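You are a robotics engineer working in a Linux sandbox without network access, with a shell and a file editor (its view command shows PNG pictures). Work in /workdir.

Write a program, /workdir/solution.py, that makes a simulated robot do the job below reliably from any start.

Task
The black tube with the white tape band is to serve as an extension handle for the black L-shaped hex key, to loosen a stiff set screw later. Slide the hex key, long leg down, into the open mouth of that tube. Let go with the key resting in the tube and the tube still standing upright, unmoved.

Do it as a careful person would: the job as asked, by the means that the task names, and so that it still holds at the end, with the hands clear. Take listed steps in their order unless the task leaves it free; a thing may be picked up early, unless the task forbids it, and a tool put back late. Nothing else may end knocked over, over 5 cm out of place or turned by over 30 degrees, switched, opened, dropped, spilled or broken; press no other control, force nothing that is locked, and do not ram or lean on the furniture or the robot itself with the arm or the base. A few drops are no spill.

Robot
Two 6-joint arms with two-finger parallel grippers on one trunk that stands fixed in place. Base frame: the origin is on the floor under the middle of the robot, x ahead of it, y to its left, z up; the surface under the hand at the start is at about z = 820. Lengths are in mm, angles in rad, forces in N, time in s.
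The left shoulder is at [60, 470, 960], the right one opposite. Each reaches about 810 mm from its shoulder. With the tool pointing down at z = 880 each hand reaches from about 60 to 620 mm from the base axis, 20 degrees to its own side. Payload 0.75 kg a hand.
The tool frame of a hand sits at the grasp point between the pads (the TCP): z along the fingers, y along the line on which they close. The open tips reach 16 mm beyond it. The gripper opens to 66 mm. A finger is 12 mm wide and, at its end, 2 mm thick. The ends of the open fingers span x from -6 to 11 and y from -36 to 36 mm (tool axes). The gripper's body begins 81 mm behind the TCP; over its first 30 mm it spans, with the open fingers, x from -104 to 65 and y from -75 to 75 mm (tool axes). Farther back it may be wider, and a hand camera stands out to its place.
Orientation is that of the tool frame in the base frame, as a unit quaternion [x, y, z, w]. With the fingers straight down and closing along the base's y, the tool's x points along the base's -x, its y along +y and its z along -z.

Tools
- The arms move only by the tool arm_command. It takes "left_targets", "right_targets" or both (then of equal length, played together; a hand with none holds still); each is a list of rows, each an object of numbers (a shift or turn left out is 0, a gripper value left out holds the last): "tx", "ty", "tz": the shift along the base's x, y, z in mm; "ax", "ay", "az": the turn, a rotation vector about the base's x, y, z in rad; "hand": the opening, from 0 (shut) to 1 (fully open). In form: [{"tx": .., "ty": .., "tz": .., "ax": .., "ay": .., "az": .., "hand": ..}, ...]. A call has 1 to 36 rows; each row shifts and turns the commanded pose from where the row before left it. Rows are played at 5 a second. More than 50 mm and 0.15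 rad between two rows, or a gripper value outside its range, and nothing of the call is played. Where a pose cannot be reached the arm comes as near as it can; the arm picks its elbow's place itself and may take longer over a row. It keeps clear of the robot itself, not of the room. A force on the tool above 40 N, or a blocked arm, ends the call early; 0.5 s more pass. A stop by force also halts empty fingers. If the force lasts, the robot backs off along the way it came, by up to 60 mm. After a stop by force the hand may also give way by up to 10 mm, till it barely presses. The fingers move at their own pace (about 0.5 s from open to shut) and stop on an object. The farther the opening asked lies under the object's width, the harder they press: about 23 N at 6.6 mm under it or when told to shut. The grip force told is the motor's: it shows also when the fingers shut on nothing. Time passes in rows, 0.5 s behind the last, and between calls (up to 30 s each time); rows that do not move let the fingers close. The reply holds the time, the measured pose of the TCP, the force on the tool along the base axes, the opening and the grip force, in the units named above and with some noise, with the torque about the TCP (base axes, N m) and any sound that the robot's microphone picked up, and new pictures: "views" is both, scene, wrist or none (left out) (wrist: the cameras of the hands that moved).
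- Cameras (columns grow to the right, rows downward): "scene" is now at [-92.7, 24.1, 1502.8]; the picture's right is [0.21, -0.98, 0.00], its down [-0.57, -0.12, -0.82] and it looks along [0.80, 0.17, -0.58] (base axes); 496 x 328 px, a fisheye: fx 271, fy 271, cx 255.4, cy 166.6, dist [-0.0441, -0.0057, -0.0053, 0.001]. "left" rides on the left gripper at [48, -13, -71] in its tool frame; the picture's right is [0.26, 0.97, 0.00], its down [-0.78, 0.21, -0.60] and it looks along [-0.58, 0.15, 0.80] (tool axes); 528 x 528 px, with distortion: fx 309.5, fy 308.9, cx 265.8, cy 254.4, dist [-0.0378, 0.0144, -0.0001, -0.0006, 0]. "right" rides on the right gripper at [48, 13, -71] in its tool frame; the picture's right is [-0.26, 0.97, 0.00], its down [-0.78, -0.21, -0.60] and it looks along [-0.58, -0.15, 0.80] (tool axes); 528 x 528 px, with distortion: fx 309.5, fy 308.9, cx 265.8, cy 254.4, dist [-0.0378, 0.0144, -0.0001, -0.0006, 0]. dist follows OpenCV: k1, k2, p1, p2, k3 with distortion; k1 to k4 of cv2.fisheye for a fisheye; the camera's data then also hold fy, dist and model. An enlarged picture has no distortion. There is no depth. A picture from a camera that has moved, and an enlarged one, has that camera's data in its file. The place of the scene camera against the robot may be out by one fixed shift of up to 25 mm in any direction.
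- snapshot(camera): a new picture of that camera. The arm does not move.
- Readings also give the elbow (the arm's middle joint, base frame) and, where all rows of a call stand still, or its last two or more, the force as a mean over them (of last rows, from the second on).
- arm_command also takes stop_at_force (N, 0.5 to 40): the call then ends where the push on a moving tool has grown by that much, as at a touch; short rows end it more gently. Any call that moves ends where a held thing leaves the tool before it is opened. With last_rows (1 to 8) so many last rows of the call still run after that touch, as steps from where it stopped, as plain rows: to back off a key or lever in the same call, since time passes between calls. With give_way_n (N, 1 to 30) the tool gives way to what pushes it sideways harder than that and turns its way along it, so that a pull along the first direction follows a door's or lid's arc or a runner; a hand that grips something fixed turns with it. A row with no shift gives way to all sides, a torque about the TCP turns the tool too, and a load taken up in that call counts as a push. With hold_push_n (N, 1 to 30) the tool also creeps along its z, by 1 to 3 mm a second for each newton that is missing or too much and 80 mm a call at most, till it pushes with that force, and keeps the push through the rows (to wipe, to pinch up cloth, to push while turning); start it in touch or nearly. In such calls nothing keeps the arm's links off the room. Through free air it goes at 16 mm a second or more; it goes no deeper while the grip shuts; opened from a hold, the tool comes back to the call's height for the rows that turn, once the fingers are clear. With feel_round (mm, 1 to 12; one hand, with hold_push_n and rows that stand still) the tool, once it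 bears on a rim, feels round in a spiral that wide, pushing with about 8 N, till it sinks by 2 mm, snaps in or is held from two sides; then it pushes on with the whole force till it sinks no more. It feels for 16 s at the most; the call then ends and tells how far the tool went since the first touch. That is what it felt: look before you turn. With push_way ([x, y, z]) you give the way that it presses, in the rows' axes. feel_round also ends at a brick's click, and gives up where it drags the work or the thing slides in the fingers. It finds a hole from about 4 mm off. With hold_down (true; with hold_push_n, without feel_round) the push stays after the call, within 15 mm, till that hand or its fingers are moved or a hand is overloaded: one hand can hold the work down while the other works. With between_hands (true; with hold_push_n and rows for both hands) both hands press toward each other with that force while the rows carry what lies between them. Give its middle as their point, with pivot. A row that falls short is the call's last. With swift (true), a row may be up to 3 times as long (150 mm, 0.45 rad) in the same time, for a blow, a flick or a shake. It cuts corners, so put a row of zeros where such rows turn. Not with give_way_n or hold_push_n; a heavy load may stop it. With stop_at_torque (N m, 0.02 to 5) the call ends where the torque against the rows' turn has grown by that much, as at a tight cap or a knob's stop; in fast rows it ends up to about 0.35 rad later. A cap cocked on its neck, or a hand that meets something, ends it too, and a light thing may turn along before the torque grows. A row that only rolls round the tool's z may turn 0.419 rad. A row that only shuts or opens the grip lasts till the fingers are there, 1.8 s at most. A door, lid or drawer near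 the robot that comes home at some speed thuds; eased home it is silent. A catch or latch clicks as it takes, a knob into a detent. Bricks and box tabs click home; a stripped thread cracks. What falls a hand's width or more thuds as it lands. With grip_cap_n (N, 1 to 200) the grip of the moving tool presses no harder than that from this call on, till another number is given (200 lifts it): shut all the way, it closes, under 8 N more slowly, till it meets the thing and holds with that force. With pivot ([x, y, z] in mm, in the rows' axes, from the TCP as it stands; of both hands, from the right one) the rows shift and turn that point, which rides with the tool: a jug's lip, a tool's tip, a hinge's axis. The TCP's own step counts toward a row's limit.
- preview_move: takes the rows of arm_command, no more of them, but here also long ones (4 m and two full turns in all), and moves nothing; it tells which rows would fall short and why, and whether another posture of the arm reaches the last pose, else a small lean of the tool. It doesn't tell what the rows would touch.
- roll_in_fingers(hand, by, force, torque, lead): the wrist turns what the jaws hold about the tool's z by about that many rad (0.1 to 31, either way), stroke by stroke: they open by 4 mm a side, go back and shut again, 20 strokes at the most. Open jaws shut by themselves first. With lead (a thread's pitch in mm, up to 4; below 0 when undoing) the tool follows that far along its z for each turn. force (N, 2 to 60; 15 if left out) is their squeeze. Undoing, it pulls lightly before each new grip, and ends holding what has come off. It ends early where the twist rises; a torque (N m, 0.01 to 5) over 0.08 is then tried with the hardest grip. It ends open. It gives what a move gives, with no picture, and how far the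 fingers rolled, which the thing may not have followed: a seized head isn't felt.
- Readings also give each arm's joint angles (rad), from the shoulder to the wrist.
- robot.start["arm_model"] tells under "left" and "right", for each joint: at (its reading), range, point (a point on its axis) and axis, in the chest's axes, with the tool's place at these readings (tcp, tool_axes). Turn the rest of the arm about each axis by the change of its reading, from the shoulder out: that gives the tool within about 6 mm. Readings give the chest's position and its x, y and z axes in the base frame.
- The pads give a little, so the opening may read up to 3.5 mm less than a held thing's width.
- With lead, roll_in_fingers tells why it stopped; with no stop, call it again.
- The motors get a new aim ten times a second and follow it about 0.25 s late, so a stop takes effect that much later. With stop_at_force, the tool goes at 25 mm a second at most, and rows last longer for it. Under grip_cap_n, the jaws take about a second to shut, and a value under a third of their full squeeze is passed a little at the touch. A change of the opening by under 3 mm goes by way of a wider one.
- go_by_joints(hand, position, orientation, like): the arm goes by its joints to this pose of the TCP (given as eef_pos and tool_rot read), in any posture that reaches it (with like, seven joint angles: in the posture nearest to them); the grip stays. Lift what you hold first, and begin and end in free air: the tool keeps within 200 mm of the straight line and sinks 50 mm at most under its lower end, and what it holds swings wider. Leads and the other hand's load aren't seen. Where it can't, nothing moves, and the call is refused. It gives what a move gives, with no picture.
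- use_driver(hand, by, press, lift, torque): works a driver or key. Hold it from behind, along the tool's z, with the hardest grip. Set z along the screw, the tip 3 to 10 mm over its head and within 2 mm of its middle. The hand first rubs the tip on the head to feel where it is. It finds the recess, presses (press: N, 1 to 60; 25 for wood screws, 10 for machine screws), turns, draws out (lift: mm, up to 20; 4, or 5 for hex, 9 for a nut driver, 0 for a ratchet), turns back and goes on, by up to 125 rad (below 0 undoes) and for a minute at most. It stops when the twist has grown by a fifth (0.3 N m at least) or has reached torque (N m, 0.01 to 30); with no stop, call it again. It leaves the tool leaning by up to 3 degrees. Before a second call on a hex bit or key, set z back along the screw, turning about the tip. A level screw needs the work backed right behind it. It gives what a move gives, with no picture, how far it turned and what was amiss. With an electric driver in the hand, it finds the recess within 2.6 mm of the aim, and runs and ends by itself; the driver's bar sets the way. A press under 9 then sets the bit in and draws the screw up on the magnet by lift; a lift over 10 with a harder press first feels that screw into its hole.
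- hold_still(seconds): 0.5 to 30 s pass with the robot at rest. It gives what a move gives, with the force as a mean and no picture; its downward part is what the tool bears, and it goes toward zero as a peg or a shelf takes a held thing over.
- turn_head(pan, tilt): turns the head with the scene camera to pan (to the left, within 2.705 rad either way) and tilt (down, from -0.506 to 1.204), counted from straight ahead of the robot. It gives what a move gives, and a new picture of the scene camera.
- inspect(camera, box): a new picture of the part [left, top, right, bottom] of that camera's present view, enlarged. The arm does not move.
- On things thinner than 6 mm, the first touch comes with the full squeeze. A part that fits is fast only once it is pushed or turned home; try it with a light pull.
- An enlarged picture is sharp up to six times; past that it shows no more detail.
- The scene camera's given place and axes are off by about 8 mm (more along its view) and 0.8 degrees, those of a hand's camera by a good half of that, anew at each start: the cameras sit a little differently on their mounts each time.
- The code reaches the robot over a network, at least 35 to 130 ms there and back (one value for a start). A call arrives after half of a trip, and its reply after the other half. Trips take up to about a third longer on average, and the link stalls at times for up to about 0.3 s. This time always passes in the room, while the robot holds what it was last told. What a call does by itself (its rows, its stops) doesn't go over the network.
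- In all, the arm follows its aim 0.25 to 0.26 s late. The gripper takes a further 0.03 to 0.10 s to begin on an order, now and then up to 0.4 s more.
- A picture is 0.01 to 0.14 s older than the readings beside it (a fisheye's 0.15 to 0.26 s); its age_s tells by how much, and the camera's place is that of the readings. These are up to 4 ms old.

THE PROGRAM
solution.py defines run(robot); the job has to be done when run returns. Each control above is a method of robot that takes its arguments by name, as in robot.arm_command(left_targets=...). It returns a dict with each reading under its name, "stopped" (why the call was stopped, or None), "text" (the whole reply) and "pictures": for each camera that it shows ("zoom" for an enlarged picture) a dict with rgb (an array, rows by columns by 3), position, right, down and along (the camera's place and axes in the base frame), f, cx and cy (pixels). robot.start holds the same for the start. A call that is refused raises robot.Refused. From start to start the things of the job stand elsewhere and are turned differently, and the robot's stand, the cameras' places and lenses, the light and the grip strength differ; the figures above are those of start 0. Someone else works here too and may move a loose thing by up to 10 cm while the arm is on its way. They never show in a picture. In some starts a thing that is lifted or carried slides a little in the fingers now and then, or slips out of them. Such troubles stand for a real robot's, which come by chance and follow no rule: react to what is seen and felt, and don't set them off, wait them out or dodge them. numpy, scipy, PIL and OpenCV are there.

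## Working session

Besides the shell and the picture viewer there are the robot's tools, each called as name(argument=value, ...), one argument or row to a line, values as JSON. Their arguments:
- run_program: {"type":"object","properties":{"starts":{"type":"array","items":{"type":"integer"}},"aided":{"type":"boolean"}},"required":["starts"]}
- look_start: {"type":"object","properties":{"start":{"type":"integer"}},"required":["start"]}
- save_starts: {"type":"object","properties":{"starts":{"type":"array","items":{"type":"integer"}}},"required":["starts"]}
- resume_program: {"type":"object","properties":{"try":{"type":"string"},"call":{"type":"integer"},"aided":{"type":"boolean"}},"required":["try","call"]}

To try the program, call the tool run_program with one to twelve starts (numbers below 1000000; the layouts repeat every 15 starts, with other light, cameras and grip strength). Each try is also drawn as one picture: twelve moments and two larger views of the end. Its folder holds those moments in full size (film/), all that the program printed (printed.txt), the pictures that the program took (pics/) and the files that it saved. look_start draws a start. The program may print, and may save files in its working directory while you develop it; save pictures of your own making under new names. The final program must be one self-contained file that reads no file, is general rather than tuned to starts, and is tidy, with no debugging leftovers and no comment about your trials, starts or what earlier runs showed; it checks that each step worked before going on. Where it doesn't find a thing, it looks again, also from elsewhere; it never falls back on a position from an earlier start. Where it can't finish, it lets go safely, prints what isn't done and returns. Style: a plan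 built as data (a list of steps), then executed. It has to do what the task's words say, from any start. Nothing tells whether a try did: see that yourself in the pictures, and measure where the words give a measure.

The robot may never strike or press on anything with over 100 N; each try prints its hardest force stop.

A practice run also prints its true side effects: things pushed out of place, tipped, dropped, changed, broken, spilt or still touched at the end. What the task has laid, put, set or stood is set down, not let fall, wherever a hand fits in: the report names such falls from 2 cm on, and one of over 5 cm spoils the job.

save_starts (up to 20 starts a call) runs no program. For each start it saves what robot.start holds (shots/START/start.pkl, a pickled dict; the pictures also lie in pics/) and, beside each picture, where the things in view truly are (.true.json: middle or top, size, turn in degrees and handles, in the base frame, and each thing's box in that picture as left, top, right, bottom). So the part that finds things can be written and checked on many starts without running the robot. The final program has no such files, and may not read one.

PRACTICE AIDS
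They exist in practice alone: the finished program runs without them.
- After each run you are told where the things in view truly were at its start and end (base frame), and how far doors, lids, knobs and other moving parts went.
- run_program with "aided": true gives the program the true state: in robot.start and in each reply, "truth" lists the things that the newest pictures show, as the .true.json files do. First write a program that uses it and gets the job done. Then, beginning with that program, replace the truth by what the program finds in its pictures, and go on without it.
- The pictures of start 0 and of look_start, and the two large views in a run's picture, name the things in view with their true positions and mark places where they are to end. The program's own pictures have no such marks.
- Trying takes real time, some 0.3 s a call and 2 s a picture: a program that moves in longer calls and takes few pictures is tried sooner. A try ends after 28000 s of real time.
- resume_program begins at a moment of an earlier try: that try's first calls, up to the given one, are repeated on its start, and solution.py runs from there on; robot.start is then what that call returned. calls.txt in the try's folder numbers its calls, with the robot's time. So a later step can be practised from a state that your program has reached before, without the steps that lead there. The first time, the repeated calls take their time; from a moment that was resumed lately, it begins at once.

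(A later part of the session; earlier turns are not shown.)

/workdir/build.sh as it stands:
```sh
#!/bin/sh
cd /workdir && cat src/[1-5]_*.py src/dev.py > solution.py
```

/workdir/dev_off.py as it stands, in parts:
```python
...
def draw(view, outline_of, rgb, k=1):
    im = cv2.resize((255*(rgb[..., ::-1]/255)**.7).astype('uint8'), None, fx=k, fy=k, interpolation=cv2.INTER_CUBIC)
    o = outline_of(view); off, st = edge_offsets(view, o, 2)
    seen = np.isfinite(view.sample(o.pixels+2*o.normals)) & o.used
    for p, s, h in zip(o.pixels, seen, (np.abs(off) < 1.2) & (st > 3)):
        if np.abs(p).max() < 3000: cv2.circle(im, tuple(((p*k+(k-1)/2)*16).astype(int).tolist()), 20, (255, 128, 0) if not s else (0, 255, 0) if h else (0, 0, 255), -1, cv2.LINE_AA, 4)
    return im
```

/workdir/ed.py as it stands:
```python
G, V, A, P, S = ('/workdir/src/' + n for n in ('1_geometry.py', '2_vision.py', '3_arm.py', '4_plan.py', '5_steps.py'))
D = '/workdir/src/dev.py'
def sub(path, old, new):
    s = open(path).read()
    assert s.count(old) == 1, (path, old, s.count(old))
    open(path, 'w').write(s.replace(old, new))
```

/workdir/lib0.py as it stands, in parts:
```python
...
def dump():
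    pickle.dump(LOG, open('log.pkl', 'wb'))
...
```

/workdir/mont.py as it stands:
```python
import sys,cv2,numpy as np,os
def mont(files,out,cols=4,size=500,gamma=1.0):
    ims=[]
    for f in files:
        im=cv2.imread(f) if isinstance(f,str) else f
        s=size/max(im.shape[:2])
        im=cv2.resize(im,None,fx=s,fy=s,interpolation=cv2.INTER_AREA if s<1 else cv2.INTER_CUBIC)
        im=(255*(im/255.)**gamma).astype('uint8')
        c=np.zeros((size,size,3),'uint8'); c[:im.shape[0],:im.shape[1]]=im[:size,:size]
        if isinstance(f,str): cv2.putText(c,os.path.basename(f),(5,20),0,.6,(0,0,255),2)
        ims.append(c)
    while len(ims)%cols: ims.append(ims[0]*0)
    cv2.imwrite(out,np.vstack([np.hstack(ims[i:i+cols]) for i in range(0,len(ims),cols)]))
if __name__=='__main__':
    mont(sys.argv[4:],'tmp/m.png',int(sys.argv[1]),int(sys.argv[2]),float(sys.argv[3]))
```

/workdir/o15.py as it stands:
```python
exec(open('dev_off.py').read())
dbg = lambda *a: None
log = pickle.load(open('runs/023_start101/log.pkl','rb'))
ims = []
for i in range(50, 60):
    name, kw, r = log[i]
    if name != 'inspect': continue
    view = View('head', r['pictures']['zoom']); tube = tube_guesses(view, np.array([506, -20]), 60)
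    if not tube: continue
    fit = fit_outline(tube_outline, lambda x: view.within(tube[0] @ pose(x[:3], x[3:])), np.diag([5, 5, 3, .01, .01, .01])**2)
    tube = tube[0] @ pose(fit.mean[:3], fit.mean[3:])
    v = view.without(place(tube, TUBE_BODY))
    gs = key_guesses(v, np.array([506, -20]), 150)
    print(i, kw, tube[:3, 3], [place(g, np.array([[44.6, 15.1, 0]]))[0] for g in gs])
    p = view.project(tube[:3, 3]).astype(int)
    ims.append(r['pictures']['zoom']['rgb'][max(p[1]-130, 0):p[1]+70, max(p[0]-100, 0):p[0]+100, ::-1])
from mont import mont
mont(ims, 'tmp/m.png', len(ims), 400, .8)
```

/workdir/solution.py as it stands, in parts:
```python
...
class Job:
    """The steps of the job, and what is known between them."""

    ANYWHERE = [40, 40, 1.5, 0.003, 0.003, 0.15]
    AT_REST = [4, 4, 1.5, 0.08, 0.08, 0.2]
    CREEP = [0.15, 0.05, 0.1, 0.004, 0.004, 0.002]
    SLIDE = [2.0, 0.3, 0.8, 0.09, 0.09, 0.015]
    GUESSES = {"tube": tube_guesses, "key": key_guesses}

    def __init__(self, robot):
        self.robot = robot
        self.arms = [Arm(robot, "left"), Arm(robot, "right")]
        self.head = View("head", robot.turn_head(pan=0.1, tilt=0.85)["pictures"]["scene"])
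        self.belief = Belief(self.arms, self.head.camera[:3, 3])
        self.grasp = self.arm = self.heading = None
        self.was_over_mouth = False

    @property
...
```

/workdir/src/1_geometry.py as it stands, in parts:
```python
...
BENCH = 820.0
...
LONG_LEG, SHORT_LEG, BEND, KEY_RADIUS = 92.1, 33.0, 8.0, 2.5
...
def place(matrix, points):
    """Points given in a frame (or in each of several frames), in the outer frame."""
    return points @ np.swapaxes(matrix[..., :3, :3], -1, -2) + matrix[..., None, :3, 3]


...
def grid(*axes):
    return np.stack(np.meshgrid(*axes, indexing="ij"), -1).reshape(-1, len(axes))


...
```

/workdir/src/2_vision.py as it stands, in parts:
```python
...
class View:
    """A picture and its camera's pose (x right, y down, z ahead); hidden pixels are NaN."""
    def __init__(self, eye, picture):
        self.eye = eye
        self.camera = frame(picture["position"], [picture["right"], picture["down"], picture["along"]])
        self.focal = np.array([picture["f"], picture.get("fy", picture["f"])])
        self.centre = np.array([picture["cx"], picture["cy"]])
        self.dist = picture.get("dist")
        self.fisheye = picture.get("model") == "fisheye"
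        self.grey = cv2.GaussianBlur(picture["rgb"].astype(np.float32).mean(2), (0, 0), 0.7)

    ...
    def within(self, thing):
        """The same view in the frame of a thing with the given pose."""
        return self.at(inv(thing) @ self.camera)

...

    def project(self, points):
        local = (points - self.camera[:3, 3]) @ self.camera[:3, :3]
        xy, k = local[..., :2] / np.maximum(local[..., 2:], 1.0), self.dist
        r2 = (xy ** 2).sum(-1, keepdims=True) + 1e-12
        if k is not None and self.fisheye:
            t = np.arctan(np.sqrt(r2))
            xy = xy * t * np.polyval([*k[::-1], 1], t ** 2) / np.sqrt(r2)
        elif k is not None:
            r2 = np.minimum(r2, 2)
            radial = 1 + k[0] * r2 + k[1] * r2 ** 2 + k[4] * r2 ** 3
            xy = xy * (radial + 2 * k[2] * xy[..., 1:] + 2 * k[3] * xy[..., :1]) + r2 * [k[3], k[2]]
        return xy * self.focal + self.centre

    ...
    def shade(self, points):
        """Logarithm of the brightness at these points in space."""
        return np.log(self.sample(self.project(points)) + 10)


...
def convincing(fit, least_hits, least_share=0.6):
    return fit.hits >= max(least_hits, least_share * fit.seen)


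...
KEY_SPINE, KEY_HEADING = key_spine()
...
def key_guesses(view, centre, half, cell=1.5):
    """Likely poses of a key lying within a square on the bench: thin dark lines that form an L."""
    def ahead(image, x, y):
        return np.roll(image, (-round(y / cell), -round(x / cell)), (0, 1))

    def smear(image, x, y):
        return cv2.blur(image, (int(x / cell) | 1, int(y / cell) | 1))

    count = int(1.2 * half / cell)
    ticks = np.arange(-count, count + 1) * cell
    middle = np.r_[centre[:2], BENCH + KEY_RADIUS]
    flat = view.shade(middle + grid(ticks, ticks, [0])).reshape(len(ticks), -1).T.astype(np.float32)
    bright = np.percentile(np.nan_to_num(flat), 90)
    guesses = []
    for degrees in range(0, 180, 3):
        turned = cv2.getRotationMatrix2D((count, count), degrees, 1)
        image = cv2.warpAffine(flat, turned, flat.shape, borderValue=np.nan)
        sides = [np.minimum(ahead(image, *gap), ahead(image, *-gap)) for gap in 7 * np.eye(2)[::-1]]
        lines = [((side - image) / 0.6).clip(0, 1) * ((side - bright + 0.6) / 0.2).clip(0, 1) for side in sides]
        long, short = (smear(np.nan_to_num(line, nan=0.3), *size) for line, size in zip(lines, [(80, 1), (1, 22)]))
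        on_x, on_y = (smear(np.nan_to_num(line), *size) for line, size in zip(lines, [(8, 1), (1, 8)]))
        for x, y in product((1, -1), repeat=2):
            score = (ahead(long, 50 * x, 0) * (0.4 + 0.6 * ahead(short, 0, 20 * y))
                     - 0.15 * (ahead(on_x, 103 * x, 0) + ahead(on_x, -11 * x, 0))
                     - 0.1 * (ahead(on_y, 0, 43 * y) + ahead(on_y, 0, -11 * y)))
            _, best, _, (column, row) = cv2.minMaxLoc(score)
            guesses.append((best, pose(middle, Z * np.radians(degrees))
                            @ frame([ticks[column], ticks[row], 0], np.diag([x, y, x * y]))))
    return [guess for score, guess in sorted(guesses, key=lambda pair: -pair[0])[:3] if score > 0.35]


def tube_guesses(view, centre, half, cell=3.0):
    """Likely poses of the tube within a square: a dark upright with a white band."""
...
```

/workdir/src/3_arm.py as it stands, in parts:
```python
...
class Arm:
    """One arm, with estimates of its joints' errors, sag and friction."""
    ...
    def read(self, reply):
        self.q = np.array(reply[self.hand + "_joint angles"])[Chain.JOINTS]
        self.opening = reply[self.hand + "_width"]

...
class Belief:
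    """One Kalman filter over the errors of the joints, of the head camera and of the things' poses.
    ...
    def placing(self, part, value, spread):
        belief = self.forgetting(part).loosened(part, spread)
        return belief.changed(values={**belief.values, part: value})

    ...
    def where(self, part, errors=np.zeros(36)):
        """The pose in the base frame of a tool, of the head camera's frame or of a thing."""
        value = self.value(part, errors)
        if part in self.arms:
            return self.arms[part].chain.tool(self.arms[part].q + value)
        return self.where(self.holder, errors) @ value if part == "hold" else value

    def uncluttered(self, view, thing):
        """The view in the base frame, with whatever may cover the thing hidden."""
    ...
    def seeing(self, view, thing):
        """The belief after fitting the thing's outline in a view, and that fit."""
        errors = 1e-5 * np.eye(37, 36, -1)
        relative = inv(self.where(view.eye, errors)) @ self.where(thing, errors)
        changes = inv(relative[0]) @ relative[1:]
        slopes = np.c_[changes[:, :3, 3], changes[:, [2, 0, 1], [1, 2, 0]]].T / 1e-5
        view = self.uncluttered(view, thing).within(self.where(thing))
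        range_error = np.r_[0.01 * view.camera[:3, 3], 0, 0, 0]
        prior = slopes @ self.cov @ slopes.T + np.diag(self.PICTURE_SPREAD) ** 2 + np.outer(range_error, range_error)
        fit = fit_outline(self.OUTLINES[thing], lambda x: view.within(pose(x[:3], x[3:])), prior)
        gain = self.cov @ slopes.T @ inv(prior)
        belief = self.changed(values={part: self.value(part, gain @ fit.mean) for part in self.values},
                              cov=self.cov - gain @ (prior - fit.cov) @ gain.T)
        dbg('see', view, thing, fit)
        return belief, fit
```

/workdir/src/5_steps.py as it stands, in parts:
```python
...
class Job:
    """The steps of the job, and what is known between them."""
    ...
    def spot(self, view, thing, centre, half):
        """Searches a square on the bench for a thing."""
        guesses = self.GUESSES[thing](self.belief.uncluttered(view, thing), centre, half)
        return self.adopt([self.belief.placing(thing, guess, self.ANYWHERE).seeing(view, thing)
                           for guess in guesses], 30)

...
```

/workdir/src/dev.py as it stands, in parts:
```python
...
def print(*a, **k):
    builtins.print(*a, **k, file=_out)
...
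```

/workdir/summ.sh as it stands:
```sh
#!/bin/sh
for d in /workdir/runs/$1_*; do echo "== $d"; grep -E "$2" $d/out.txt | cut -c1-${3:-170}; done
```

View /workdir/tmp/m.png

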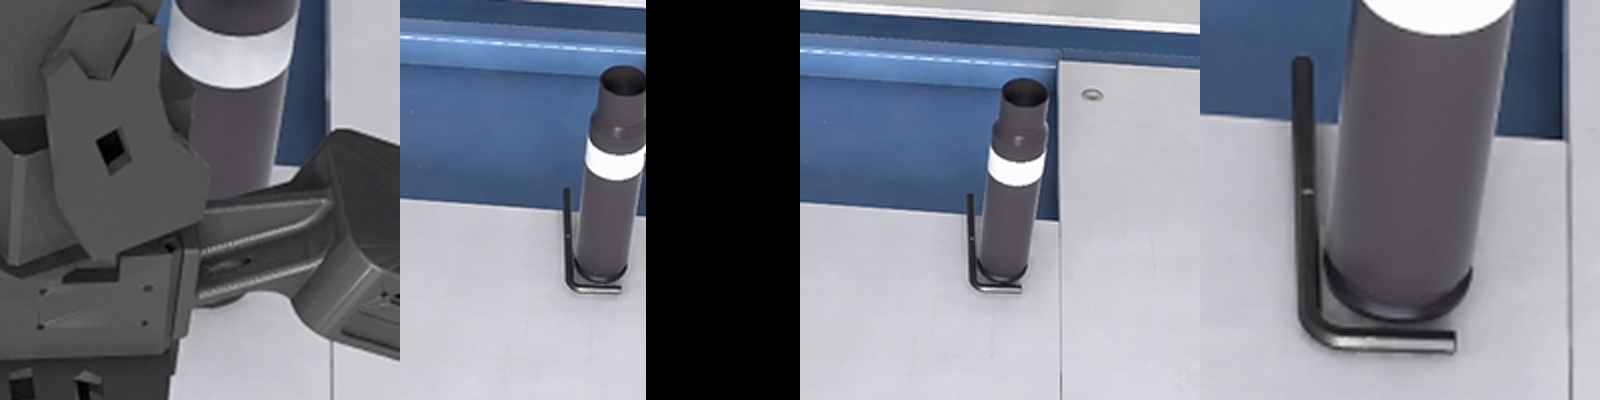

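```bash
cd /workdir && python - <<'EOF'
from ed import *
sub(V, "sides = [np.minimum(ahead(image, *gap)", "sides = [np.fmin(ahead(image, *gap)")
sub(S, "                           for guess in guesses], 30)", "                           for guess in guesses], 30, 0.75)")
EOF
python o15.py; sed -i 's/if score > 0.35\]/if score > 0.25]/' src/2_vision.py; python o15.py
```

```text
52 {'camera': 'scene', 'box': [245, 105, 308, 198]} [532.19 -41.41 820.4 ] [array([306.34, -57.94, 822.5 ]), array([663.75, -65.14, 822.5 ]), array([299.22, -75.35, 822.5 ])]
57 {'camera': 'scene', 'box': [117, 99, 297, 242]} [532.92 -40.53 820.47] [array([551.17, -29.75, 822.5 ]), array([550.44, -30.51, 822.5 ]), array([550.6, -32.1, 822.5])]
58 {'camera': 'scene', 'box': [236, 102, 417, 244]} [533.52 -40.45 820.1 ] [array([549.75, -31.33, 822.5 ]), array([550.44, -30.51, 822.5 ]), array([550.6, -32.1, 822.5])]
59 {'camera': 'scene', 'box': [272, 103, 310, 170]} [532.04 -41.76 820.62] [array([549.91, -34.32, 822.5 ]), array([549.26, -33.65, 822.5 ]), array([550.6, -33.6, 822.5])]
52 {'camera': 'scene', 'box': [245, 105, 308, 198]} [532.19 -41.41 820.4 ] [array([306.34, -57.94, 822.5 ]), array([663.75, -65.14, 822.5 ]), array([299.22, -75.35, 822.5 ])]
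57 {'camera': 'scene', 'box': [117, 99, 297, 242]} [532.92 -40.53 820.47] [array([551.17, -29.75, 822.5 ]), array([550.44, -30.51, 822.5 ]), array([550.6, -32.1, 822.5])]
58 {'camera': 'scene', 'box': [236, 102, 417, 244]} [533.52 -40.45 820.1 ] [array([549.75, -31.33, 822.5 ]), array([550.44, -30.51, 822.5 ]), array([550.6, -32.1, 822.5])]
59 {'camera': 'scene', 'box': [272, 103, 310, 170]} [532.04 -41.76 820.62] [array([549.91, -34.32, 822.5 ]), array([549.26, -33.65, 822.5 ]), array([550.6, -33.6, 822.5])]
```

```bash
cd /workdir && python - <<'EOF'
from ed import *
sub(V, '''    return [guess for score, guess in sorted(guesses, key=lambda pair: -pair[0])[:3] if score > 0.25]
''', '''    distinct = []
    for score, guess in sorted(guesses, key=lambda pair: -pair[0]):
        if score > 0.35 and all(np.abs(place(guess - other, KEY_SPINE)).max() > 15 for other in distinct):
            distinct.append(guess)
    return distinct[:3]
''')
EOF
cat > o16.py <<'EOF'
exec(open('dev_off.py').read())
dbg = lambda *a: None
from multiprocessing import Pool
def one(d):
    log = pickle.load(open(d+'/log.pkl','rb')); out = []
    if 'truth' not in log[0][2]: return out
    class R: start = log[0][2]
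    arms = [Arm(R, 'left'), Arm(R, 'right')]; tk = tt = None
    for i, (name, kw, r) in enumerate(log[:100]):
        for t in r.get('truth', []):
            if t['name'] == 'hex key': tk = t
            if t['name'] == 'white-taped tube': tt = t
        if 'left_joint angles' in r:
            for a in arms: a.read(r)
        if name != 'inspect' or kw['box'][2]-kw['box'][0] < 110 or not tk or not tt: continue
        view = View('head', r['pictures']['zoom']); B = Belief(arms, view.camera[:3, 3])
        ray = view.camera[:3, 2]; centre = view.camera[:3, 3] + ray*(BENCH+40-view.camera[2, 3])/ray[2]
        for g in tube_guesses(B.uncluttered(view, 'tube'), centre, 230)[:1]:
            b, f = B.placing('tube', g, Job.ANYWHERE).seeing(view, 'tube')
            if convincing(f, 30, .75): B = b
        gs = key_guesses(B.uncluttered(view, 'key'), centre, 230)
        res = []
        for g in gs:
            b, f = B.placing('key', g, Job.ANYWHERE).seeing(view, 'key')
            res.append((round(norm(place(b.values['key'], np.array([[44.6, 15.1, 0]]))[0]-tk['centre'])), int(f.hits), int(f.seen), round(f.score)))
        p = view.project(np.array(tk['centre'])); inside = (p > 60).all() and (p < np.array(view.grey.shape[::-1])-60).all() and tk['centre'][2] < 825
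        out.append((d[5:], i, inside, res))
    return out
with Pool(2) as p: out = sum(p.map(one, sorted(glob.glob('runs/01[679]_*')+glob.glob('runs/02[34]_*'))), [])
pickle.dump(out, open('tmp/o16.pkl', 'wb'))
tr = [r for o in out for r in o[3] if r[0] < 45]; fa = [r for o in out for r in o[3] if r[0] >= 45]
print(len(out), 'pictures; inside', sum(o[2] for o in out))
print('missed', [o for o in out if o[2] and not any(r[0] < 45 and r[1] >= max(30, .75*r[2]) for r in o[3])])
print('false', len(fa), sorted([(round(r[1]/max(r[2], 1), 2), r[1]) for r in fa if r[1] >= 20])[-12:])
print('second true', [o for o in out if sum(r[1] >= max(30, .75*r[2]) for r in o[3]) > 1][:8])
EOF
export OMP_NUM_THREADS=1 OPENBLAS_NUM_THREADS=1; time python o16.py
```

```text
276 pictures; inside 144
missed [('023_start101', 62, True, [(408, 24, 102, 21), (91, 33, 52, 33), (93, 35, 46, 35)]), ('023_start105', 92, True, [(331, 30, 102, 29), (287, 30, 102, 30), (321, 30, 102, 29)]), ('023_start105', 96, True, [(306, 19, 43, 19), (284, 19, 43, 19), (237, 38, 102, 34)]), ('023_start109', 30, True, []), ('023_start109', 52, True, []), ('023_start109', 77, True, [])]
false 227 [(0.93, 38), (0.93, 42), (0.93, 75), (0.94, 64), (0.95, 53), (0.96, 24), (0.96, 65), (1.0, 45), (1.0, 53), (1.0, 60), (1.0, 60), (1.0, 60)]
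second true [('016_start11', 59, False, [(135, 44, 56, 44), (141, 44, 56, 43), (188, 50, 81, 50)]), ('016_start12', 27, False, [(50, 53, 63, 52), (75, 53, 53, 52), (50, 53, 62, 52)]), ('016_start2', 7, np.False_, [(12, 30, 30, 29), (42, 30, 30, 29), (14, 30, 30, 30)]), ('017_start0', 7, np.False_, [(16, 102, 102, 102), (17, 65, 76, 64), (14, 69, 102, 67)]), ('017_start10', 78, False, [(51, 60, 60, 60), (60, 60, 60, 60), (53, 60, 60, 59)]), ('017_start13', 6, True, [(5, 73, 75, 69), (4, 73, 75, 68), (6, 73, 75, 67)]), ('017_start13', 7, True, [(6, 75, 75, 69), (4, 75, 75, 68), (7, 75, 75, 67)]), ('017_start14', 21, True, [(16, 102, 102, 101), (40, 67, 73, 65), (24, 64, 105, 62)])]
real	3m25.203s
user	5m57.540s
sys	0m20.600s
```

```bash
cd /workdir && python - <<'EOF'
import pickle
out = pickle.load(open('tmp/o16.pkl','rb'))
for d, i, inside, res in out:
    bad = [r for r in res if r[0] >= 30 and r[1] >= max(30, .7*r[2])]
    good = [r for r in res if r[0] < 30 and r[1] >= max(30, .7*r[2])]
    if bad and (not good or max(r[3] for r in bad) >= max(r[3] for r in good)):
        log = pickle.load(open(f'runs/{d}/log.pkl','rb'))
        tk = [t for _,_,r in log[:i+1] for t in r.get('truth', []) if t['name']=='hex key'][-1]
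        print(d, i, inside, tk['centre'], log[i][1]['box'], res)
EOF
```

```text
016_start11 7 False [318.0, 104.0, 822.0] [230, 108, 407, 247] [(317, 36, 56, 36), (385, 37, 43, 37), (387, 47, 82, 46)]
016_start11 38 False [286.0, 163.0, 860.0] [188, 112, 304, 219] [(63, 47, 88, 45), (41, 48, 58, 46), (84, 34, 76, 31)]
016_start11 59 False [524.0, -10.0, 931.0] [234, 108, 413, 248] [(135, 44, 56, 44), (141, 44, 56, 43), (188, 50, 81, 50)]
016_start12 27 False [468.0, 55.0, 858.0] [233, 135, 364, 197] [(50, 53, 63, 52), (75, 53, 53, 52), (50, 53, 62, 52)]
016_start4 27 False [380.0, 233.0, 858.0] [178, 109, 309, 203] [(47, 75, 81, 74), (162, 24, 33, 24), (154, 27, 41, 27)]
017_start10 78 False [319.0, 202.0, 862.0] [178, 131, 348, 213] [(51, 60, 60, 60), (60, 60, 60, 60), (53, 60, 60, 59)]
017_start3 25 False [370.0, 272.0, 859.0] [165, 134, 342, 197] [(56, 70, 77, 70), (57, 70, 77, 69), (40, 63, 102, 62)]
017_start6 28 False [294.0, 19.0, 856.0] [245, 122, 363, 223] [(99, 31, 90, 26), (82, 42, 89, 40), (49, 42, 45, 40)]
017_start9 30 False [465.0, 269.0, 860.0] [163, 121, 286, 185] [(93, 38, 41, 36), (494, 0, 0, 0), (498, 0, 0, 0)]
019_start20 6 True [447.0, 214.0, 822.0] [116, 105, 291, 245] [(33, 105, 105, 103), (8, 55, 80, 53), (64, 67, 108, 66)]
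019_start20 11 True [447.0, 214.0, 822.0] [120, 113, 256, 225] [(31, 105, 105, 103), (11, 55, 80, 52), (37, 65, 108, 64)]
019_start20 40 True [357.0, 272.0, 822.0] [88, 129, 231, 252] [(31, 102, 102, 101), (60, 66, 102, 65), (64, 65, 102, 64)]
023_start101 62 True [526.0, -13.0, 822.0] [239, 103, 421, 248] [(408, 24, 102, 21), (91, 33, 52, 33), (93, 35, 46, 35)]
023_start109 25 False [382.0, 232.0, 857.0] [175, 98, 307, 193] [(54, 65, 77, 64), (130, 30, 53, 30), (139, 25, 34, 25)]
024_start10 26 False [404.0, 237.0, 858.0] [174, 131, 348, 193] [(50, 65, 68, 65), (60, 66, 88, 66), (62, 66, 88, 65)]
024_start10 52 False [377.0, 242.0, 857.0] [177, 131, 348, 199] [(50, 66, 72, 65), (52, 67, 73, 66), (38, 63, 102, 62)]
024_start20 6 True [447.0, 214.0, 822.0] [116, 105, 291, 245] [(32, 105, 105, 103), (8, 60, 80, 57), (41, 66, 108, 65)]
024_start20 11 True [447.0, 214.0, 822.0] [119, 113, 256, 226] [(31, 105, 105, 103), (11, 55, 80, 52), (37, 65, 108, 64)]
024_start20 40 True [357.0, 273.0, 822.0] [87, 130, 230, 253] [(31, 102, 102, 102), (63, 65, 102, 64), (60, 65, 102, 65)]
```

```bash
cd /workdir && python - <<'EOF'
from ed import *
sub(S, '''    GUESSES = {"tube": tube_guesses, "key": key_guesses}
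''', '''    GUESSES = {"tube": tube_guesses, "key": key_guesses}
    LEAST_HITS = {"tube": 30, "key": 52}
''')
sub(S, "for guess in guesses], 30, 0.75)", "for guess in guesses], self.LEAST_HITS[thing], 0.75)")
import pickle
out = pickle.load(open('tmp/o16.pkl','rb'))
print([o for o in out if o[0]=='023_start101' and o[1] in (57,58)])
print([o for o in out if o[2] and not any(r[0] < 45 and r[1] >= max(52, .75*r[2]) for r in o[3])])
EOF
./build.sh; echo "TEST = dict(drops=4, share=(0.15, 1))" >> solution.py
```

```text
[('023_start101', 57, np.False_, [(16, 41, 41, 40), (17, 32, 39, 31), (14, 29, 69, 29)]), ('023_start101', 58, True, [(378, 15, 105, 15), (15, 43, 43, 41), (92, 35, 46, 35)])]
[('023_start101', 58, True, [(378, 15, 105, 15), (15, 43, 43, 41), (92, 35, 46, 35)]), ('023_start101', 62, True, [(408, 24, 102, 21), (91, 33, 52, 33), (93, 35, 46, 35)]), ('023_start105', 73, True, [(8, 47, 47, 47), (22, 47, 71, 47), (209, 16, 27, 16)]), ('023_start105', 92, True, [(331, 30, 102, 29), (287, 30, 102, 30), (321, 30, 102, 29)]), ('023_start105', 96, True, [(306, 19, 43, 19), (284, 19, 43, 19), (237, 38, 102, 34)]), ('023_start109', 30, True, []), ('023_start109', 52, True, []), ('023_start109', 77, True, [])]
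```

run_program(
  starts=[4,101,105,23],
  aided=true,
)

```text
start 4: the program ran to its end; ended at 420 s after 303 calls; force stops 0; side effects: none; picture: runs/025_start4/film.png
truly, at the start (base frame, mm): hex key middle [381.0, 233.0, 822.0], turned -31.0 degrees; short tube top [539.0, -46.0, 831.0], turned -84.0 degrees; white-taped tube middle [539.0, -46.0, 896.0], turned -84.0 degrees; red cap middle [361.0, 629.0, 830.0], turned -90.0 degrees
truly, at the end (base frame, mm): hex key middle [520.0, -52.0, 931.0], turned 19.0 degrees; short tube top [539.0, -46.0, 831.0], turned -84.0 degrees; red cap middle [361.0, 629.0, 830.0], turned -90.0 degrees; red cap middle [361.0, 675.0, 830.0], turned -90.0 degrees; red cap middle [408.0, 655.0, 830.0], turned -90.0 degrees; gauge plunger middle [600.0, -500.0, 1096.0], slid to -0.0 (shut 0.0, open 45.0); cap tray middle [385.0, 675.0, 829.0], turned -90.0 degrees; red cap middle [361.0, 721.0, 830.0], turned -90.0 degrees; red cap middle [408.0, 701.0, 830.0], turned -90.0 degrees; check scale middle [385.0, -730.0, 829.0], turned -90.0 degrees; check scale tare button middle [299.0, -785.0, 839.0], slid to -0.0 (shut 0.0, open 2.0); red cap middle [611.0, -642.0, 987.0], turned -90.0 degrees; capped black tube middle [611.0, -642.0, 908.0], turned -90.0 degrees; red cap middle [611.0, -704.0, 987.0], turned -20.0 degrees
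truly, parts that move: gauge plunger slides from 0 (shut) to 45 (open) mm: -0 at the start, -0 to -0 on the way, -0 at the end; reset button slides from 0 (shut) to 4 (open) mm: -0 at the start, -0 to -0 on the way, -0 at the end; emergency stop button slides from 0 (shut) to 8 (open) mm: 0 at the start, 0 to 0 on the way, 0 at the end; cycle button slides from 0 (shut) to 4 (open) mm: -0 at the start, -0 to -0 on the way, -0 at the end; check scale tare button slides from 0 (shut) to 2 (open) mm: -0 at the start, -0 to -0 on the way, -0 at the end

start 101: the program ran to its end; ended at 214 s after 148 calls; force stops 0; side effects: none; picture: runs/025_start101/film.png
truly, at the start (base frame, mm): hex key middle [318.0, 104.0, 822.0], turned 74.0 degrees; short tube top [506.0, -20.0, 831.0], turned 172.0 degrees; white-taped tube middle [506.0, -20.0, 896.0], turned 172.0 degrees; gauge plunger middle [550.0, -450.0, 1096.0], slid to -0.0 (shut 0.0, open 45.0)
truly, at the end (base frame, mm): hex key middle [559.0, 106.0, 822.0], turned 95.0 degrees; short tube top [506.0, -20.0, 831.0], turned 172.0 degrees; gauge plunger middle [550.0, -450.0, 1096.0], slid to -0.0 (shut 0.0, open 45.0); red cap middle [311.0, 679.0, 830.0], turned -90.0 degrees; check scale middle [335.0, -680.0, 829.0], turned -90.0 degrees; red cap middle [561.0, -592.0, 987.0], turned -90.0 degrees; red cap middle [358.0, 705.0, 830.0], turned -90.0 degrees; red cap middle [311.0, 725.0, 830.0], turned -90.0 degrees; red cap middle [561.0, -654.0, 987.0], turned -20.0 degrees; capped black tube middle [561.0, -592.0, 908.0], turned -90.0 degrees; cap tray middle [335.0, 725.0, 829.0], turned -90.0 degrees; red cap middle [358.0, 751.0, 830.0], turned -90.0 degrees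; capped black tube middle [561.0, -654.0, 908.0], turned -20.0 degrees; red cap middle [311.0, 771.0, 830.0], turned -90.0 degrees; red cap middle [561.0, -716.0, 987.0], turned 50.0 degrees; green tube rack middle [530.0, -685.0, 850.0], turned -90.0 degrees
truly, parts that move: gauge plunger slides from 0 (shut) to 45 (open) mm: -0 at the start, -0 to -0 on the way, -0 at the end; reset button slides from 0 (shut) to 4 (open) mm: -0 at the start, -0 to -0 on the way, -0 at the end; outfeed guard slides from 0 (shut) to 380 (open) mm: 0 at the start, 0 to 0 on the way, 0 at the end

start 105: the program ran to its end; ended at 303 s after 202 calls; force stops 0; side effects: hex key on the floor; picture: runs/025_start105/film.png
truly, at the start (base frame, mm): hex key middle [345.0, 95.0, 822.0], turned -23.0 degrees; short tube top [427.0, -85.0, 831.0], turned 129.0 degrees; white-taped tube middle [427.0, -85.0, 896.0], turned 129.0 degrees
truly, at the end (base frame, mm): hex key middle [266.0, -138.0, 2.0], turned 159.0 degrees; short tube top [427.0, -85.0, 831.0], turned 129.0 degrees; red cap middle [361.0, 629.0, 830.0], turned -90.0 degrees; gauge plunger middle [600.0, -500.0, 1096.0], slid to -0.0 (shut 0.0, open 45.0); red cap middle [361.0, 675.0, 830.0], turned -90.0 degrees; red cap middle [408.0, 655.0, 830.0], turned -90.0 degrees; cap tray middle [385.0, 675.0, 829.0], turned -90.0 degrees; red cap middle [361.0, 721.0, 830.0], turned -90.0 degrees; red cap middle [408.0, 701.0, 830.0], turned -90.0 degrees; check scale middle [385.0, -730.0, 829.0], turned -90.0 degrees; red cap middle [611.0, -642.0, 987.0], turned -90.0 degrees; check scale tare button middle [299.0, -785.0, 839.0], slid to -0.0 (shut 0.0, open 2.0); capped black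 tube middle [611.0, -642.0, 908.0], turned -90.0 degrees; red cap middle [611.0, -704.0, 987.0], turned -20.0 degrees; white-taped tube middle [427.0, -85.0, 896.0], turned 129.0 degrees
truly, parts that move: reset button slides from 0 (shut) to 4 (open) mm: -0 at the start, -0 to -0 on the way, -0 at the end; cycle button slides from 0 (shut) to 4 (open) mm: -0 at the start, -0 to -0 on the way, -0 at the end; gauge plunger slides from 0 (shut) to 45 (open) mm: -0 at the start, -0 to -0 on the way, -0 at the end; outfeed guard slides from 0 (shut) to 380 (open) mm: 0 at the start, 0 to 0 on the way, 0 at the end; check scale tare button slides from 0 (shut) to 2 (open) mm: -0 at the start, -0 to -0 on the way, -0 at the end

start 23: the program ran to its end; ended at 246 s after 172 calls; force stops 0; side effects: none; picture: runs/025_start23/film.png
truly, at the start (base frame, mm): hex key middle [514.0, 182.0, 822.0], turned 173.0 degrees; short tube top [322.0, -21.0, 831.0], turned 92.0 degrees; white-taped tube middle [322.0, -21.0, 896.0], turned 92.0 degrees
truly, at the end (base frame, mm): hex key middle [302.0, -14.0, 931.0], turned -26.0 degrees; short tube top [322.0, -21.0, 831.0], turned 92.0 degrees; gauge plunger middle [550.0, -500.0, 1096.0], slid to -0.0 (shut 0.0, open 45.0); red cap middle [311.0, 629.0, 830.0], turned -90.0 degrees; red cap middle [358.0, 655.0, 830.0], turned -90.0 degrees; red cap middle [311.0, 675.0, 830.0], turned -90.0 degrees; cap tray middle [335.0, 675.0, 829.0], turned -90.0 degrees; red cap middle [358.0, 701.0, 830.0], turned -90.0 degrees; red cap middle [311.0, 721.0, 830.0], turned -90.0 degrees; red cap middle [561.0, -642.0, 987.0], turned -90.0 degrees; check scale middle [335.0, -730.0, 829.0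], turned -90.0 degrees; capped black tube middle [561.0, -642.0, 908.0], turned -90.0 degrees; red cap middle [561.0, -704.0, 987.0], turned -20.0 degrees; check scale tare button middle [249.0, -785.0, 839.0], slid to -0.0 (shut 0.0, open 2.0); capped black tube middle [561.0, -704.0, 908.0], turned -20.0 degrees; rubber stamp middle [440.0, 772.0, 859.0], turned -90.0 degrees
truly, parts that move: emergency stop button slides from 0 (shut) to 8 (open) mm: 0 at the start, 0 to 0 on the way, 0 at the end; gauge plunger slides from 0 (shut) to 45 (open) mm: -0 at the start, -0 to -0 on the way, -0 at the end; reset button slides from 0 (shut) to 4 (open) mm: -0 at the start, -0 to -0 on the way, -0 at the end; cycle button slides from 0 (shut) to 4 (open) mm: -0 at the start, -0 to -0 on the way, -0 at the end; check scale tare button slides from 0 (shut) to 2 (open) mm: -0 at the start, -0 to -0 on the way, -0 at the end
```

```bash
cd /workdir && ./summ.sh 025 "DROP|LANDED|Setback|Done|Not|found" 130 | grep -v "test drop" | uniq
```

```text
== /workdir/runs/025_start101
7 found key [321.3  89.8 822.6] tube [509.9 -36.8] true [318.0, 104.0, 822.0] [506.0, -20.0, 896.0]
Setback at 'close in on the key': the key has been moved.
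DROP at [389.8 132.1 837.3] low 15 tool down 4 leg down 3
LANDED [ -4.8 -12.1 -15.3] dist 13
44 found key [384.5 119.9 822.5] tube [505.5 -21.4] true [385.0, 120.0, 822.0] [506.0, -20.0, 896.0]
DROP at [383.8 196.9 885.3] low 23 tool down 80 leg down 79
Setback at 'find the tube and the key': the key was not found.
Not done: the key is not known to rest in the tube; gave up at 'find the tube and the key'.
== /workdir/runs/025_start105
7 found key [350.1 100.3 822.5] tube [432.3 -81. ] true [345.0, 95.0, 822.0] [427.0, -85.0, 896.0]
Setback at 'close in on the key': the key has been moved.
DROP at [372.3  64.7 871.9] low 13 tool down 64 leg down 64
LANDED [-20.3   0.3 -49.9] dist 20
50 found key [358.   68.2 822.4] tube [431.7 -82.6] true [352.0, 65.0, 822.0] [427.0, -85.0, 896.0]
DROP at [ 342.4 -220.9  878.2] low 52 tool down 8 leg down 7
LANDED [139.6 -21.1 -56.2] dist 141
76 found key [ 484.4 -239.9  822.3] tube [431.8 -82.6] true [482.0, -242.0, 822.0] [427.0, -85.0, 896.0]
DROP at [ 297.9 -130.7  876.8] low 27 tool down 76 leg down 51
Setback at 'turn the key upright': stopped in row 1 (right hand): the held thing left the tool; the commanded pose is now the meas
LANDED [ 194.1 -117.3  -54.8] dist 227
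101 found key [ 491.9 -246.6  822.3] tube [429.7 -83.6] true [492.0, -248.0, 822.0] [427.0, -85.0, 896.0]
DROP at [ 278.4 -203.7  835.8] low 15 tool down 38 leg down 12
Setback at 'find the tube and the key': the key was not found.
Not done: the key is not known to rest in the tube; gave up at 'find the tube and the key'.
== /workdir/runs/025_start23
7 found key [501.8 172.3 822.5] tube [308.5 -31.6] true [514.0, 182.0, 822.0] [322.0, -21.0, 896.0]
DROP at [387.5 186.5 850.5] low 22 tool down 15 leg down 13
LANDED [ 30.5  16.5 -28.5] dist 35
32 found key [413.7 196.4 822.3] tube [316.8 -26.2] true [418.0, 203.0, 822.0] [322.0, -21.0, 896.0]
DROP at [351.9 204.9 870.3] low 36 tool down 31 leg down 25
LANDED [ 29.1 -10.9 -48.3] dist 31
57 found key [377.1 189.  822.3] tube [316.6 -25.6] true [381.0, 194.0, 822.0] [322.0, -21.0, 896.0]
DROP at [392.3  83.8 851.1] low 28 tool down 5 leg down -3
LANDED [  0.7   8.2 -29.1] dist 8
84 found key [386.9  85.5 822.3] tube [316.  -26.9] true [393.0, 92.0, 822.0] [322.0, -21.0, 896.0]
DROP at [431.7 112.  853.7] low 31 tool down 4 leg down -2
LANDED [  8.3   6.  -31.7] dist 10
109 found key [435.1 110.9 822.2] tube [316.4 -26.7] true [440.0, 118.0, 822.0] [322.0, -21.0, 896.0]
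Done: the key hangs in the upright tube.
== /workdir/runs/025_start4
7 found key [377.6 237.  822.5] tube [534.8 -43.8] true [381.0, 233.0, 822.0] [539.0, -46.0, 896.0]
Setback at 'close in on the key': the key has been moved.
DROP at [377.9 223.3 855.7] low 28 tool down 17 leg down 13
LANDED [ 28.1   6.7 -33.7] dist 29
73 found key [408.3 235.6 822.6] tube [541.5 -41.7] true [406.0, 230.0, 822.0] [539.0, -46.0, 896.0]
DROP at [406.5 222.8 848.8] low 29 tool down 4 leg down 1
LANDED [ 11.5  -4.8 -26.8] dist 12
98 found key [420.8 224.2 822.6] tube [541.8 -41.2] true [418.0, 218.0, 822.0] [539.0, -46.0, 896.0]
DROP at [327.4 224.3 880.8] low 33 tool down 60 leg down 49
LANDED [-31.4 -21.3 -58.8] dist 38
122 found key [298.  209.4 822.5] tube [541.9 -41.3] true [296.0, 203.0, 822.0] [539.0, -46.0, 896.0]
DROP at [337.8  75.1 845.7] low 21 tool down 6 leg down -5
LANDED [ -3.8  -3.1 -23.7] dist 5
147 found key [334.4  76.  822.6] tube [541.1 -42.4] true [334.0, 72.0, 822.0] [539.0, -46.0, 896.0]
Setback at 'check the result': the key was not found.
Setback at 'find the tube and the key': the key was not found.
Not done: the key is not known to rest in the tube; gave up at 'find the tube and the key'.
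```

```bash
cd /workdir && grep -n "STEP\|fit\|DROP" runs/025_start101/out.txt | sed -n '28,50p'; python - <<'EOF'
exec(open('dev_off.py').read())
from mont import mont
log = pickle.load(open('runs/025_start101/log.pkl','rb'))
ims = []
for i in range(62, 95):
    for cam, p in log[i][2].get('pictures', {}).items():
        v = View('x', p); px = v.project(np.array([559, 106, 822.])).astype(int)
        if (px > 0).all() and (px < np.array(v.grey.shape[::-1])).all():
            im = p['rgb'][max(px[1]-90, 0):px[1]+90, max(px[0]-90, 0):px[0]+90, ::-1].copy(); cv2.putText(im, f'{i} {cam}', (3, 12), 0, .4, (0, 0, 255)); ims.append(im)
mont(ims[:8], 'tmp/m.png', 4, 330, .9)
EOF
```

```text
46:70 t99 STEP find the tube and the key
47:72    fit30 82/84 0.98 1
48:72    fit52 32/43 0.74 3
49:81    fit52 0/1 0.00 1
50:81    fit52 47/85 0.55 3
51:84    fit52 36/105 0.34 3
52:88    fit52 36/105 0.34 3
53:93    fit52 37/105 0.35 3
55:95 t134 STEP free the hands
56:96 t138 STEP find the tube and the key
57:98    fit30 81/84 0.96 1
58:98    fit52 34/45 0.76 3
59:107    fit52 47/85 0.55 3
60:110    fit52 37/105 0.35 3
61:112    fit52 33/97 0.34 2
62:114    fit52 37/105 0.35 3
63:119    fit52 39/104 0.38 3
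65:121 t173 STEP free the hands
66:122 t177 STEP find the tube and the key
67:124    fit30 81/84 0.96 1
68:124    fit52 34/45 0.76 3
69:133    fit52 36/44 0.82 3
70:136    fit52 36/105 0.34 3
```

View /workdir/tmp/m.png

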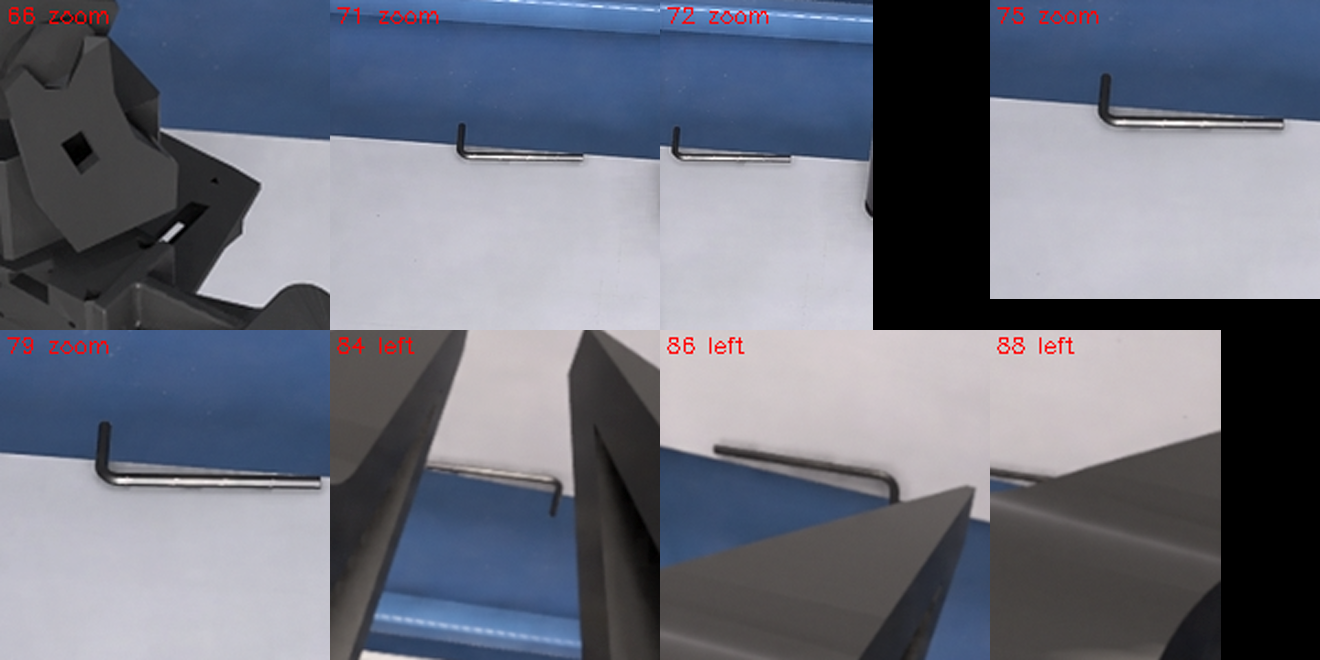

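```bash
cd /workdir && cat > o17.py <<'EOF'
exec(open('dev_off.py').read())
dbg = lambda *a: None
from mont import mont
log = pickle.load(open('runs/025_start101/log.pkl','rb'))
class R: start = log[0][2]
arms = [Arm(R, 'left'), Arm(R, 'right')]
for a in arms: a.read(log[70][2])
ims = []
for fill in (0, 1):
  for i in (71, 72, 75, 79):
    p = dict(log[i][2]['pictures']['zoom']); rgb = p['rgb'].copy()
    if fill:
        blue = cv2.dilate((rgb[..., 2].astype(int)-rgb[..., 0] > 30).astype('uint8'), np.ones((3, 3))) > 0
        blue &= rgb[..., 2] > 75
        rgb[blue] = np.median(rgb[-50:].reshape(-1, 3), 0) if i != 71 and i != 72 else (195, 193, 205); p['rgb'] = rgb
    view = View('head', p); B = Belief(arms, view.camera[:3, 3])
    res = []
    for g in key_guesses(view, np.array([500, 100]), 150):
        b, f = B.placing('key', g, Job.ANYWHERE).seeing(view, 'key')
        res.append((round(norm(place(b.values['key'], np.array([[44.6, 15.1, 0]]))[0]-[559, 106, 822])), int(f.hits), int(f.seen), round(f.score), b))
    print(fill, i, [r[:4] for r in res])
    if res:
        b = max(res, key=lambda r: r[3])[4]; v = b.uncluttered(view, 'key').within(b.where('key'))
        px = view.project(np.array([559, 106, 822.])).astype(int)*2
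        ims.append(draw(v, key_outline, rgb, 2)[max(px[1]-150, 0):px[1]+150, max(px[0]-120, 0):px[0]+200])
mont(ims, 'tmp/m.png', 4, 320, 1)
EOF
python o17.py; python - <<'EOF'
from ed import *
sub(V, '''cv2.GaussianBlur(picture["rgb"].astype(np.float32).mean(2), (0, 0), 0.7)''', '''cv2.GaussianBlur(picture["rgb"].astype(np.float32), (0, 0), 0.7).max(2)''')
EOF
python o17.py
```

```text
0 71 []
0 72 [(218, 41, 105, 35), (348, 33, 105, 31), (212, 37, 105, 34)]
0 75 []
0 79 []
1 71 [(36, 73, 105, 70), (196, 19, 40, 16), (187, 22, 97, 19)]
1 72 [(220, 46, 105, 42), (348, 37, 105, 31), (336, 37, 108, 36)]
1 75 []
1 79 [(40, 72, 105, 67), (186, 22, 103, 16), (159, 31, 84, 25)]
0 71 []
0 72 [(213, 43, 105, 42), (349, 34, 105, 31), (210, 44, 105, 42)]
0 75 []
0 79 []
1 71 [(36, 73, 105, 70), (195, 19, 40, 16), (187, 24, 105, 21)]
1 72 [(219, 52, 105, 49), (351, 32, 105, 31), (400, 17, 108, 14)]
1 75 []
1 79 [(32, 71, 105, 67), (185, 22, 101, 14), (160, 31, 84, 25)]
```

View /workdir/tmp/m.png

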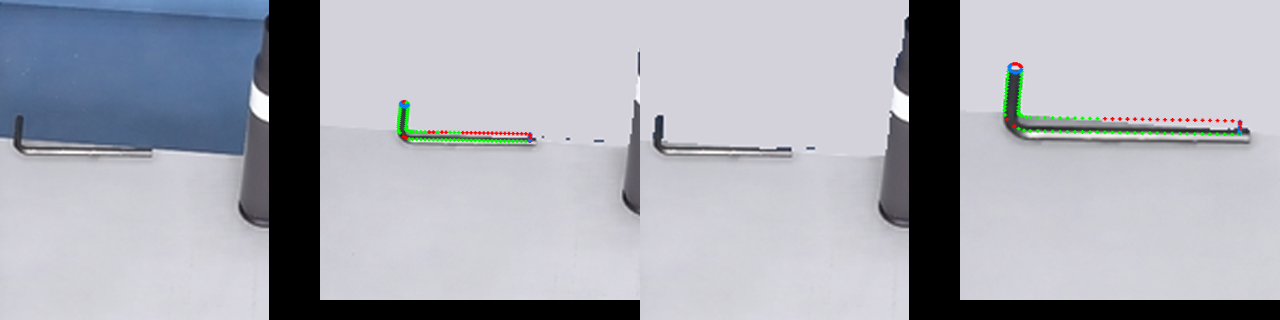

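```bash
cd /workdir && python - <<'EOF'
from ed import *
sub(V, '''    def project(self, points):''', '''    def dulled(self, point):
        """The same view without the glints on a key at this point: bright streaks as narrow as one of its faces."""
        size = int(4 * self.focal[0] / norm(point - self.camera[:3, 3])) | 1
        disc = cv2.getStructuringElement(cv2.MORPH_ELLIPSE, (size, size))
        view = copy.copy(self)
        view.grey = cv2.morphologyEx(np.nan_to_num(self.grey, nan=255), cv2.MORPH_OPEN, disc) + 0 * self.grey
        return view

    def project(self, points):''')
sub(V, "    flat = view.shade(middle + grid(ticks, ticks, [0]))", "    flat = view.dulled(middle).shade(middle + grid(ticks, ticks, [0]))")
sub(A, '''        view = self.uncluttered(view, thing).within(self.where(thing))
''', '''        view = self.uncluttered(view, thing).within(self.where(thing))
        if thing != "tube":
            view = view.dulled(LONG_LEG / 3 * X)
''')
EOF
python o17.py
```

```text
0 71 []
0 72 [(206, 40, 105, 38), (349, 31, 105, 29), (161, 58, 105, 52)]
0 75 []
0 79 []
1 71 [(21, 92, 105, 76), (195, 19, 40, 16), (202, 37, 98, 31)]
1 72 [(207, 49, 105, 41), (21, 77, 105, 75), (346, 38, 105, 30)]
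1 75 []
1 79 [(22, 103, 105, 88), (123, 34, 108, 27), (157, 32, 84, 25)]
```

View /workdir/tmp/m.png

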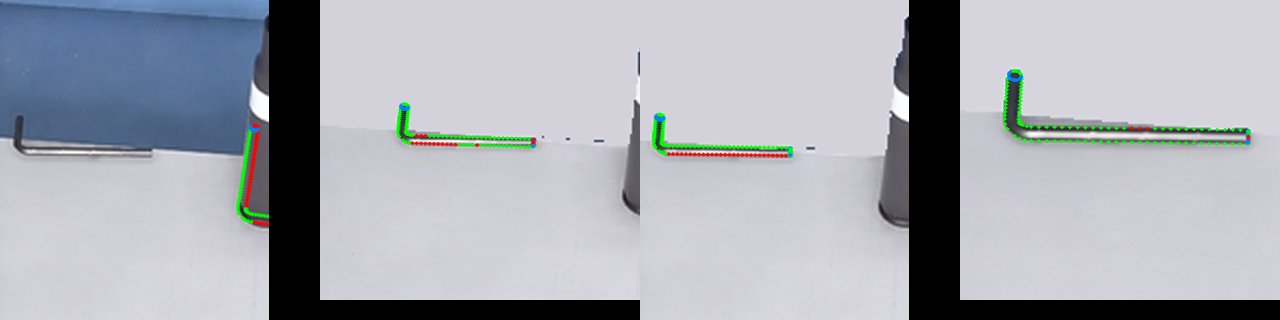

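```bash
cd /workdir && cat > o18.py <<'EOF'
exec(open('dev_off.py').read())
log = pickle.load(open('runs/025_start101/log.pkl','rb'))
for i in (71, 75, 79):
    view = View('head', log[i][2]['pictures']['zoom']); c = np.array([560, 90, 822.5])
    for v in (view, view.dulled(c)):
        print(i, np.exp(v.shade(c + np.outer(np.arange(-10, 26, 1.5), X))).round().astype(int)-10)
    print(view.focal[0]/norm(c-view.camera[:3, 3]), view.grey.shape)
EOF
python o18.py
```

```text
71 [191 190 190 189 188 186 182 177 173 165 151 129 153 171 166 108 100 114 140 121 105  95  98 100]
71 [191 190 190 189 188 186 182 177 173 165 151 129 129 128 123 102 100 102 104 102  98  95  98 100]
0.7064873984039146 (496, 496)
75 [190 189 188 188 186 184 179 170 158 146 127  97 139 208 164  76  64 111 132 117 102 101 101 101]
75 [190 189 188 188 186 184 179 170 158 146 127  97  93  93  91  76  64 100 100 100 100 100 101 101]
1.0317788628759073 (496, 496)
79 [190 189 188 187 185 184 182 176 163 150 127  96 155 203 140  60  70 116 125 105  98 100 101 101]
79 [190 189 188 187 185 184 182 176 163 150 127  94  94  94  94  60  70  95  97  97  98 100 101 101]
1.2544365494462741 (496, 496)
```

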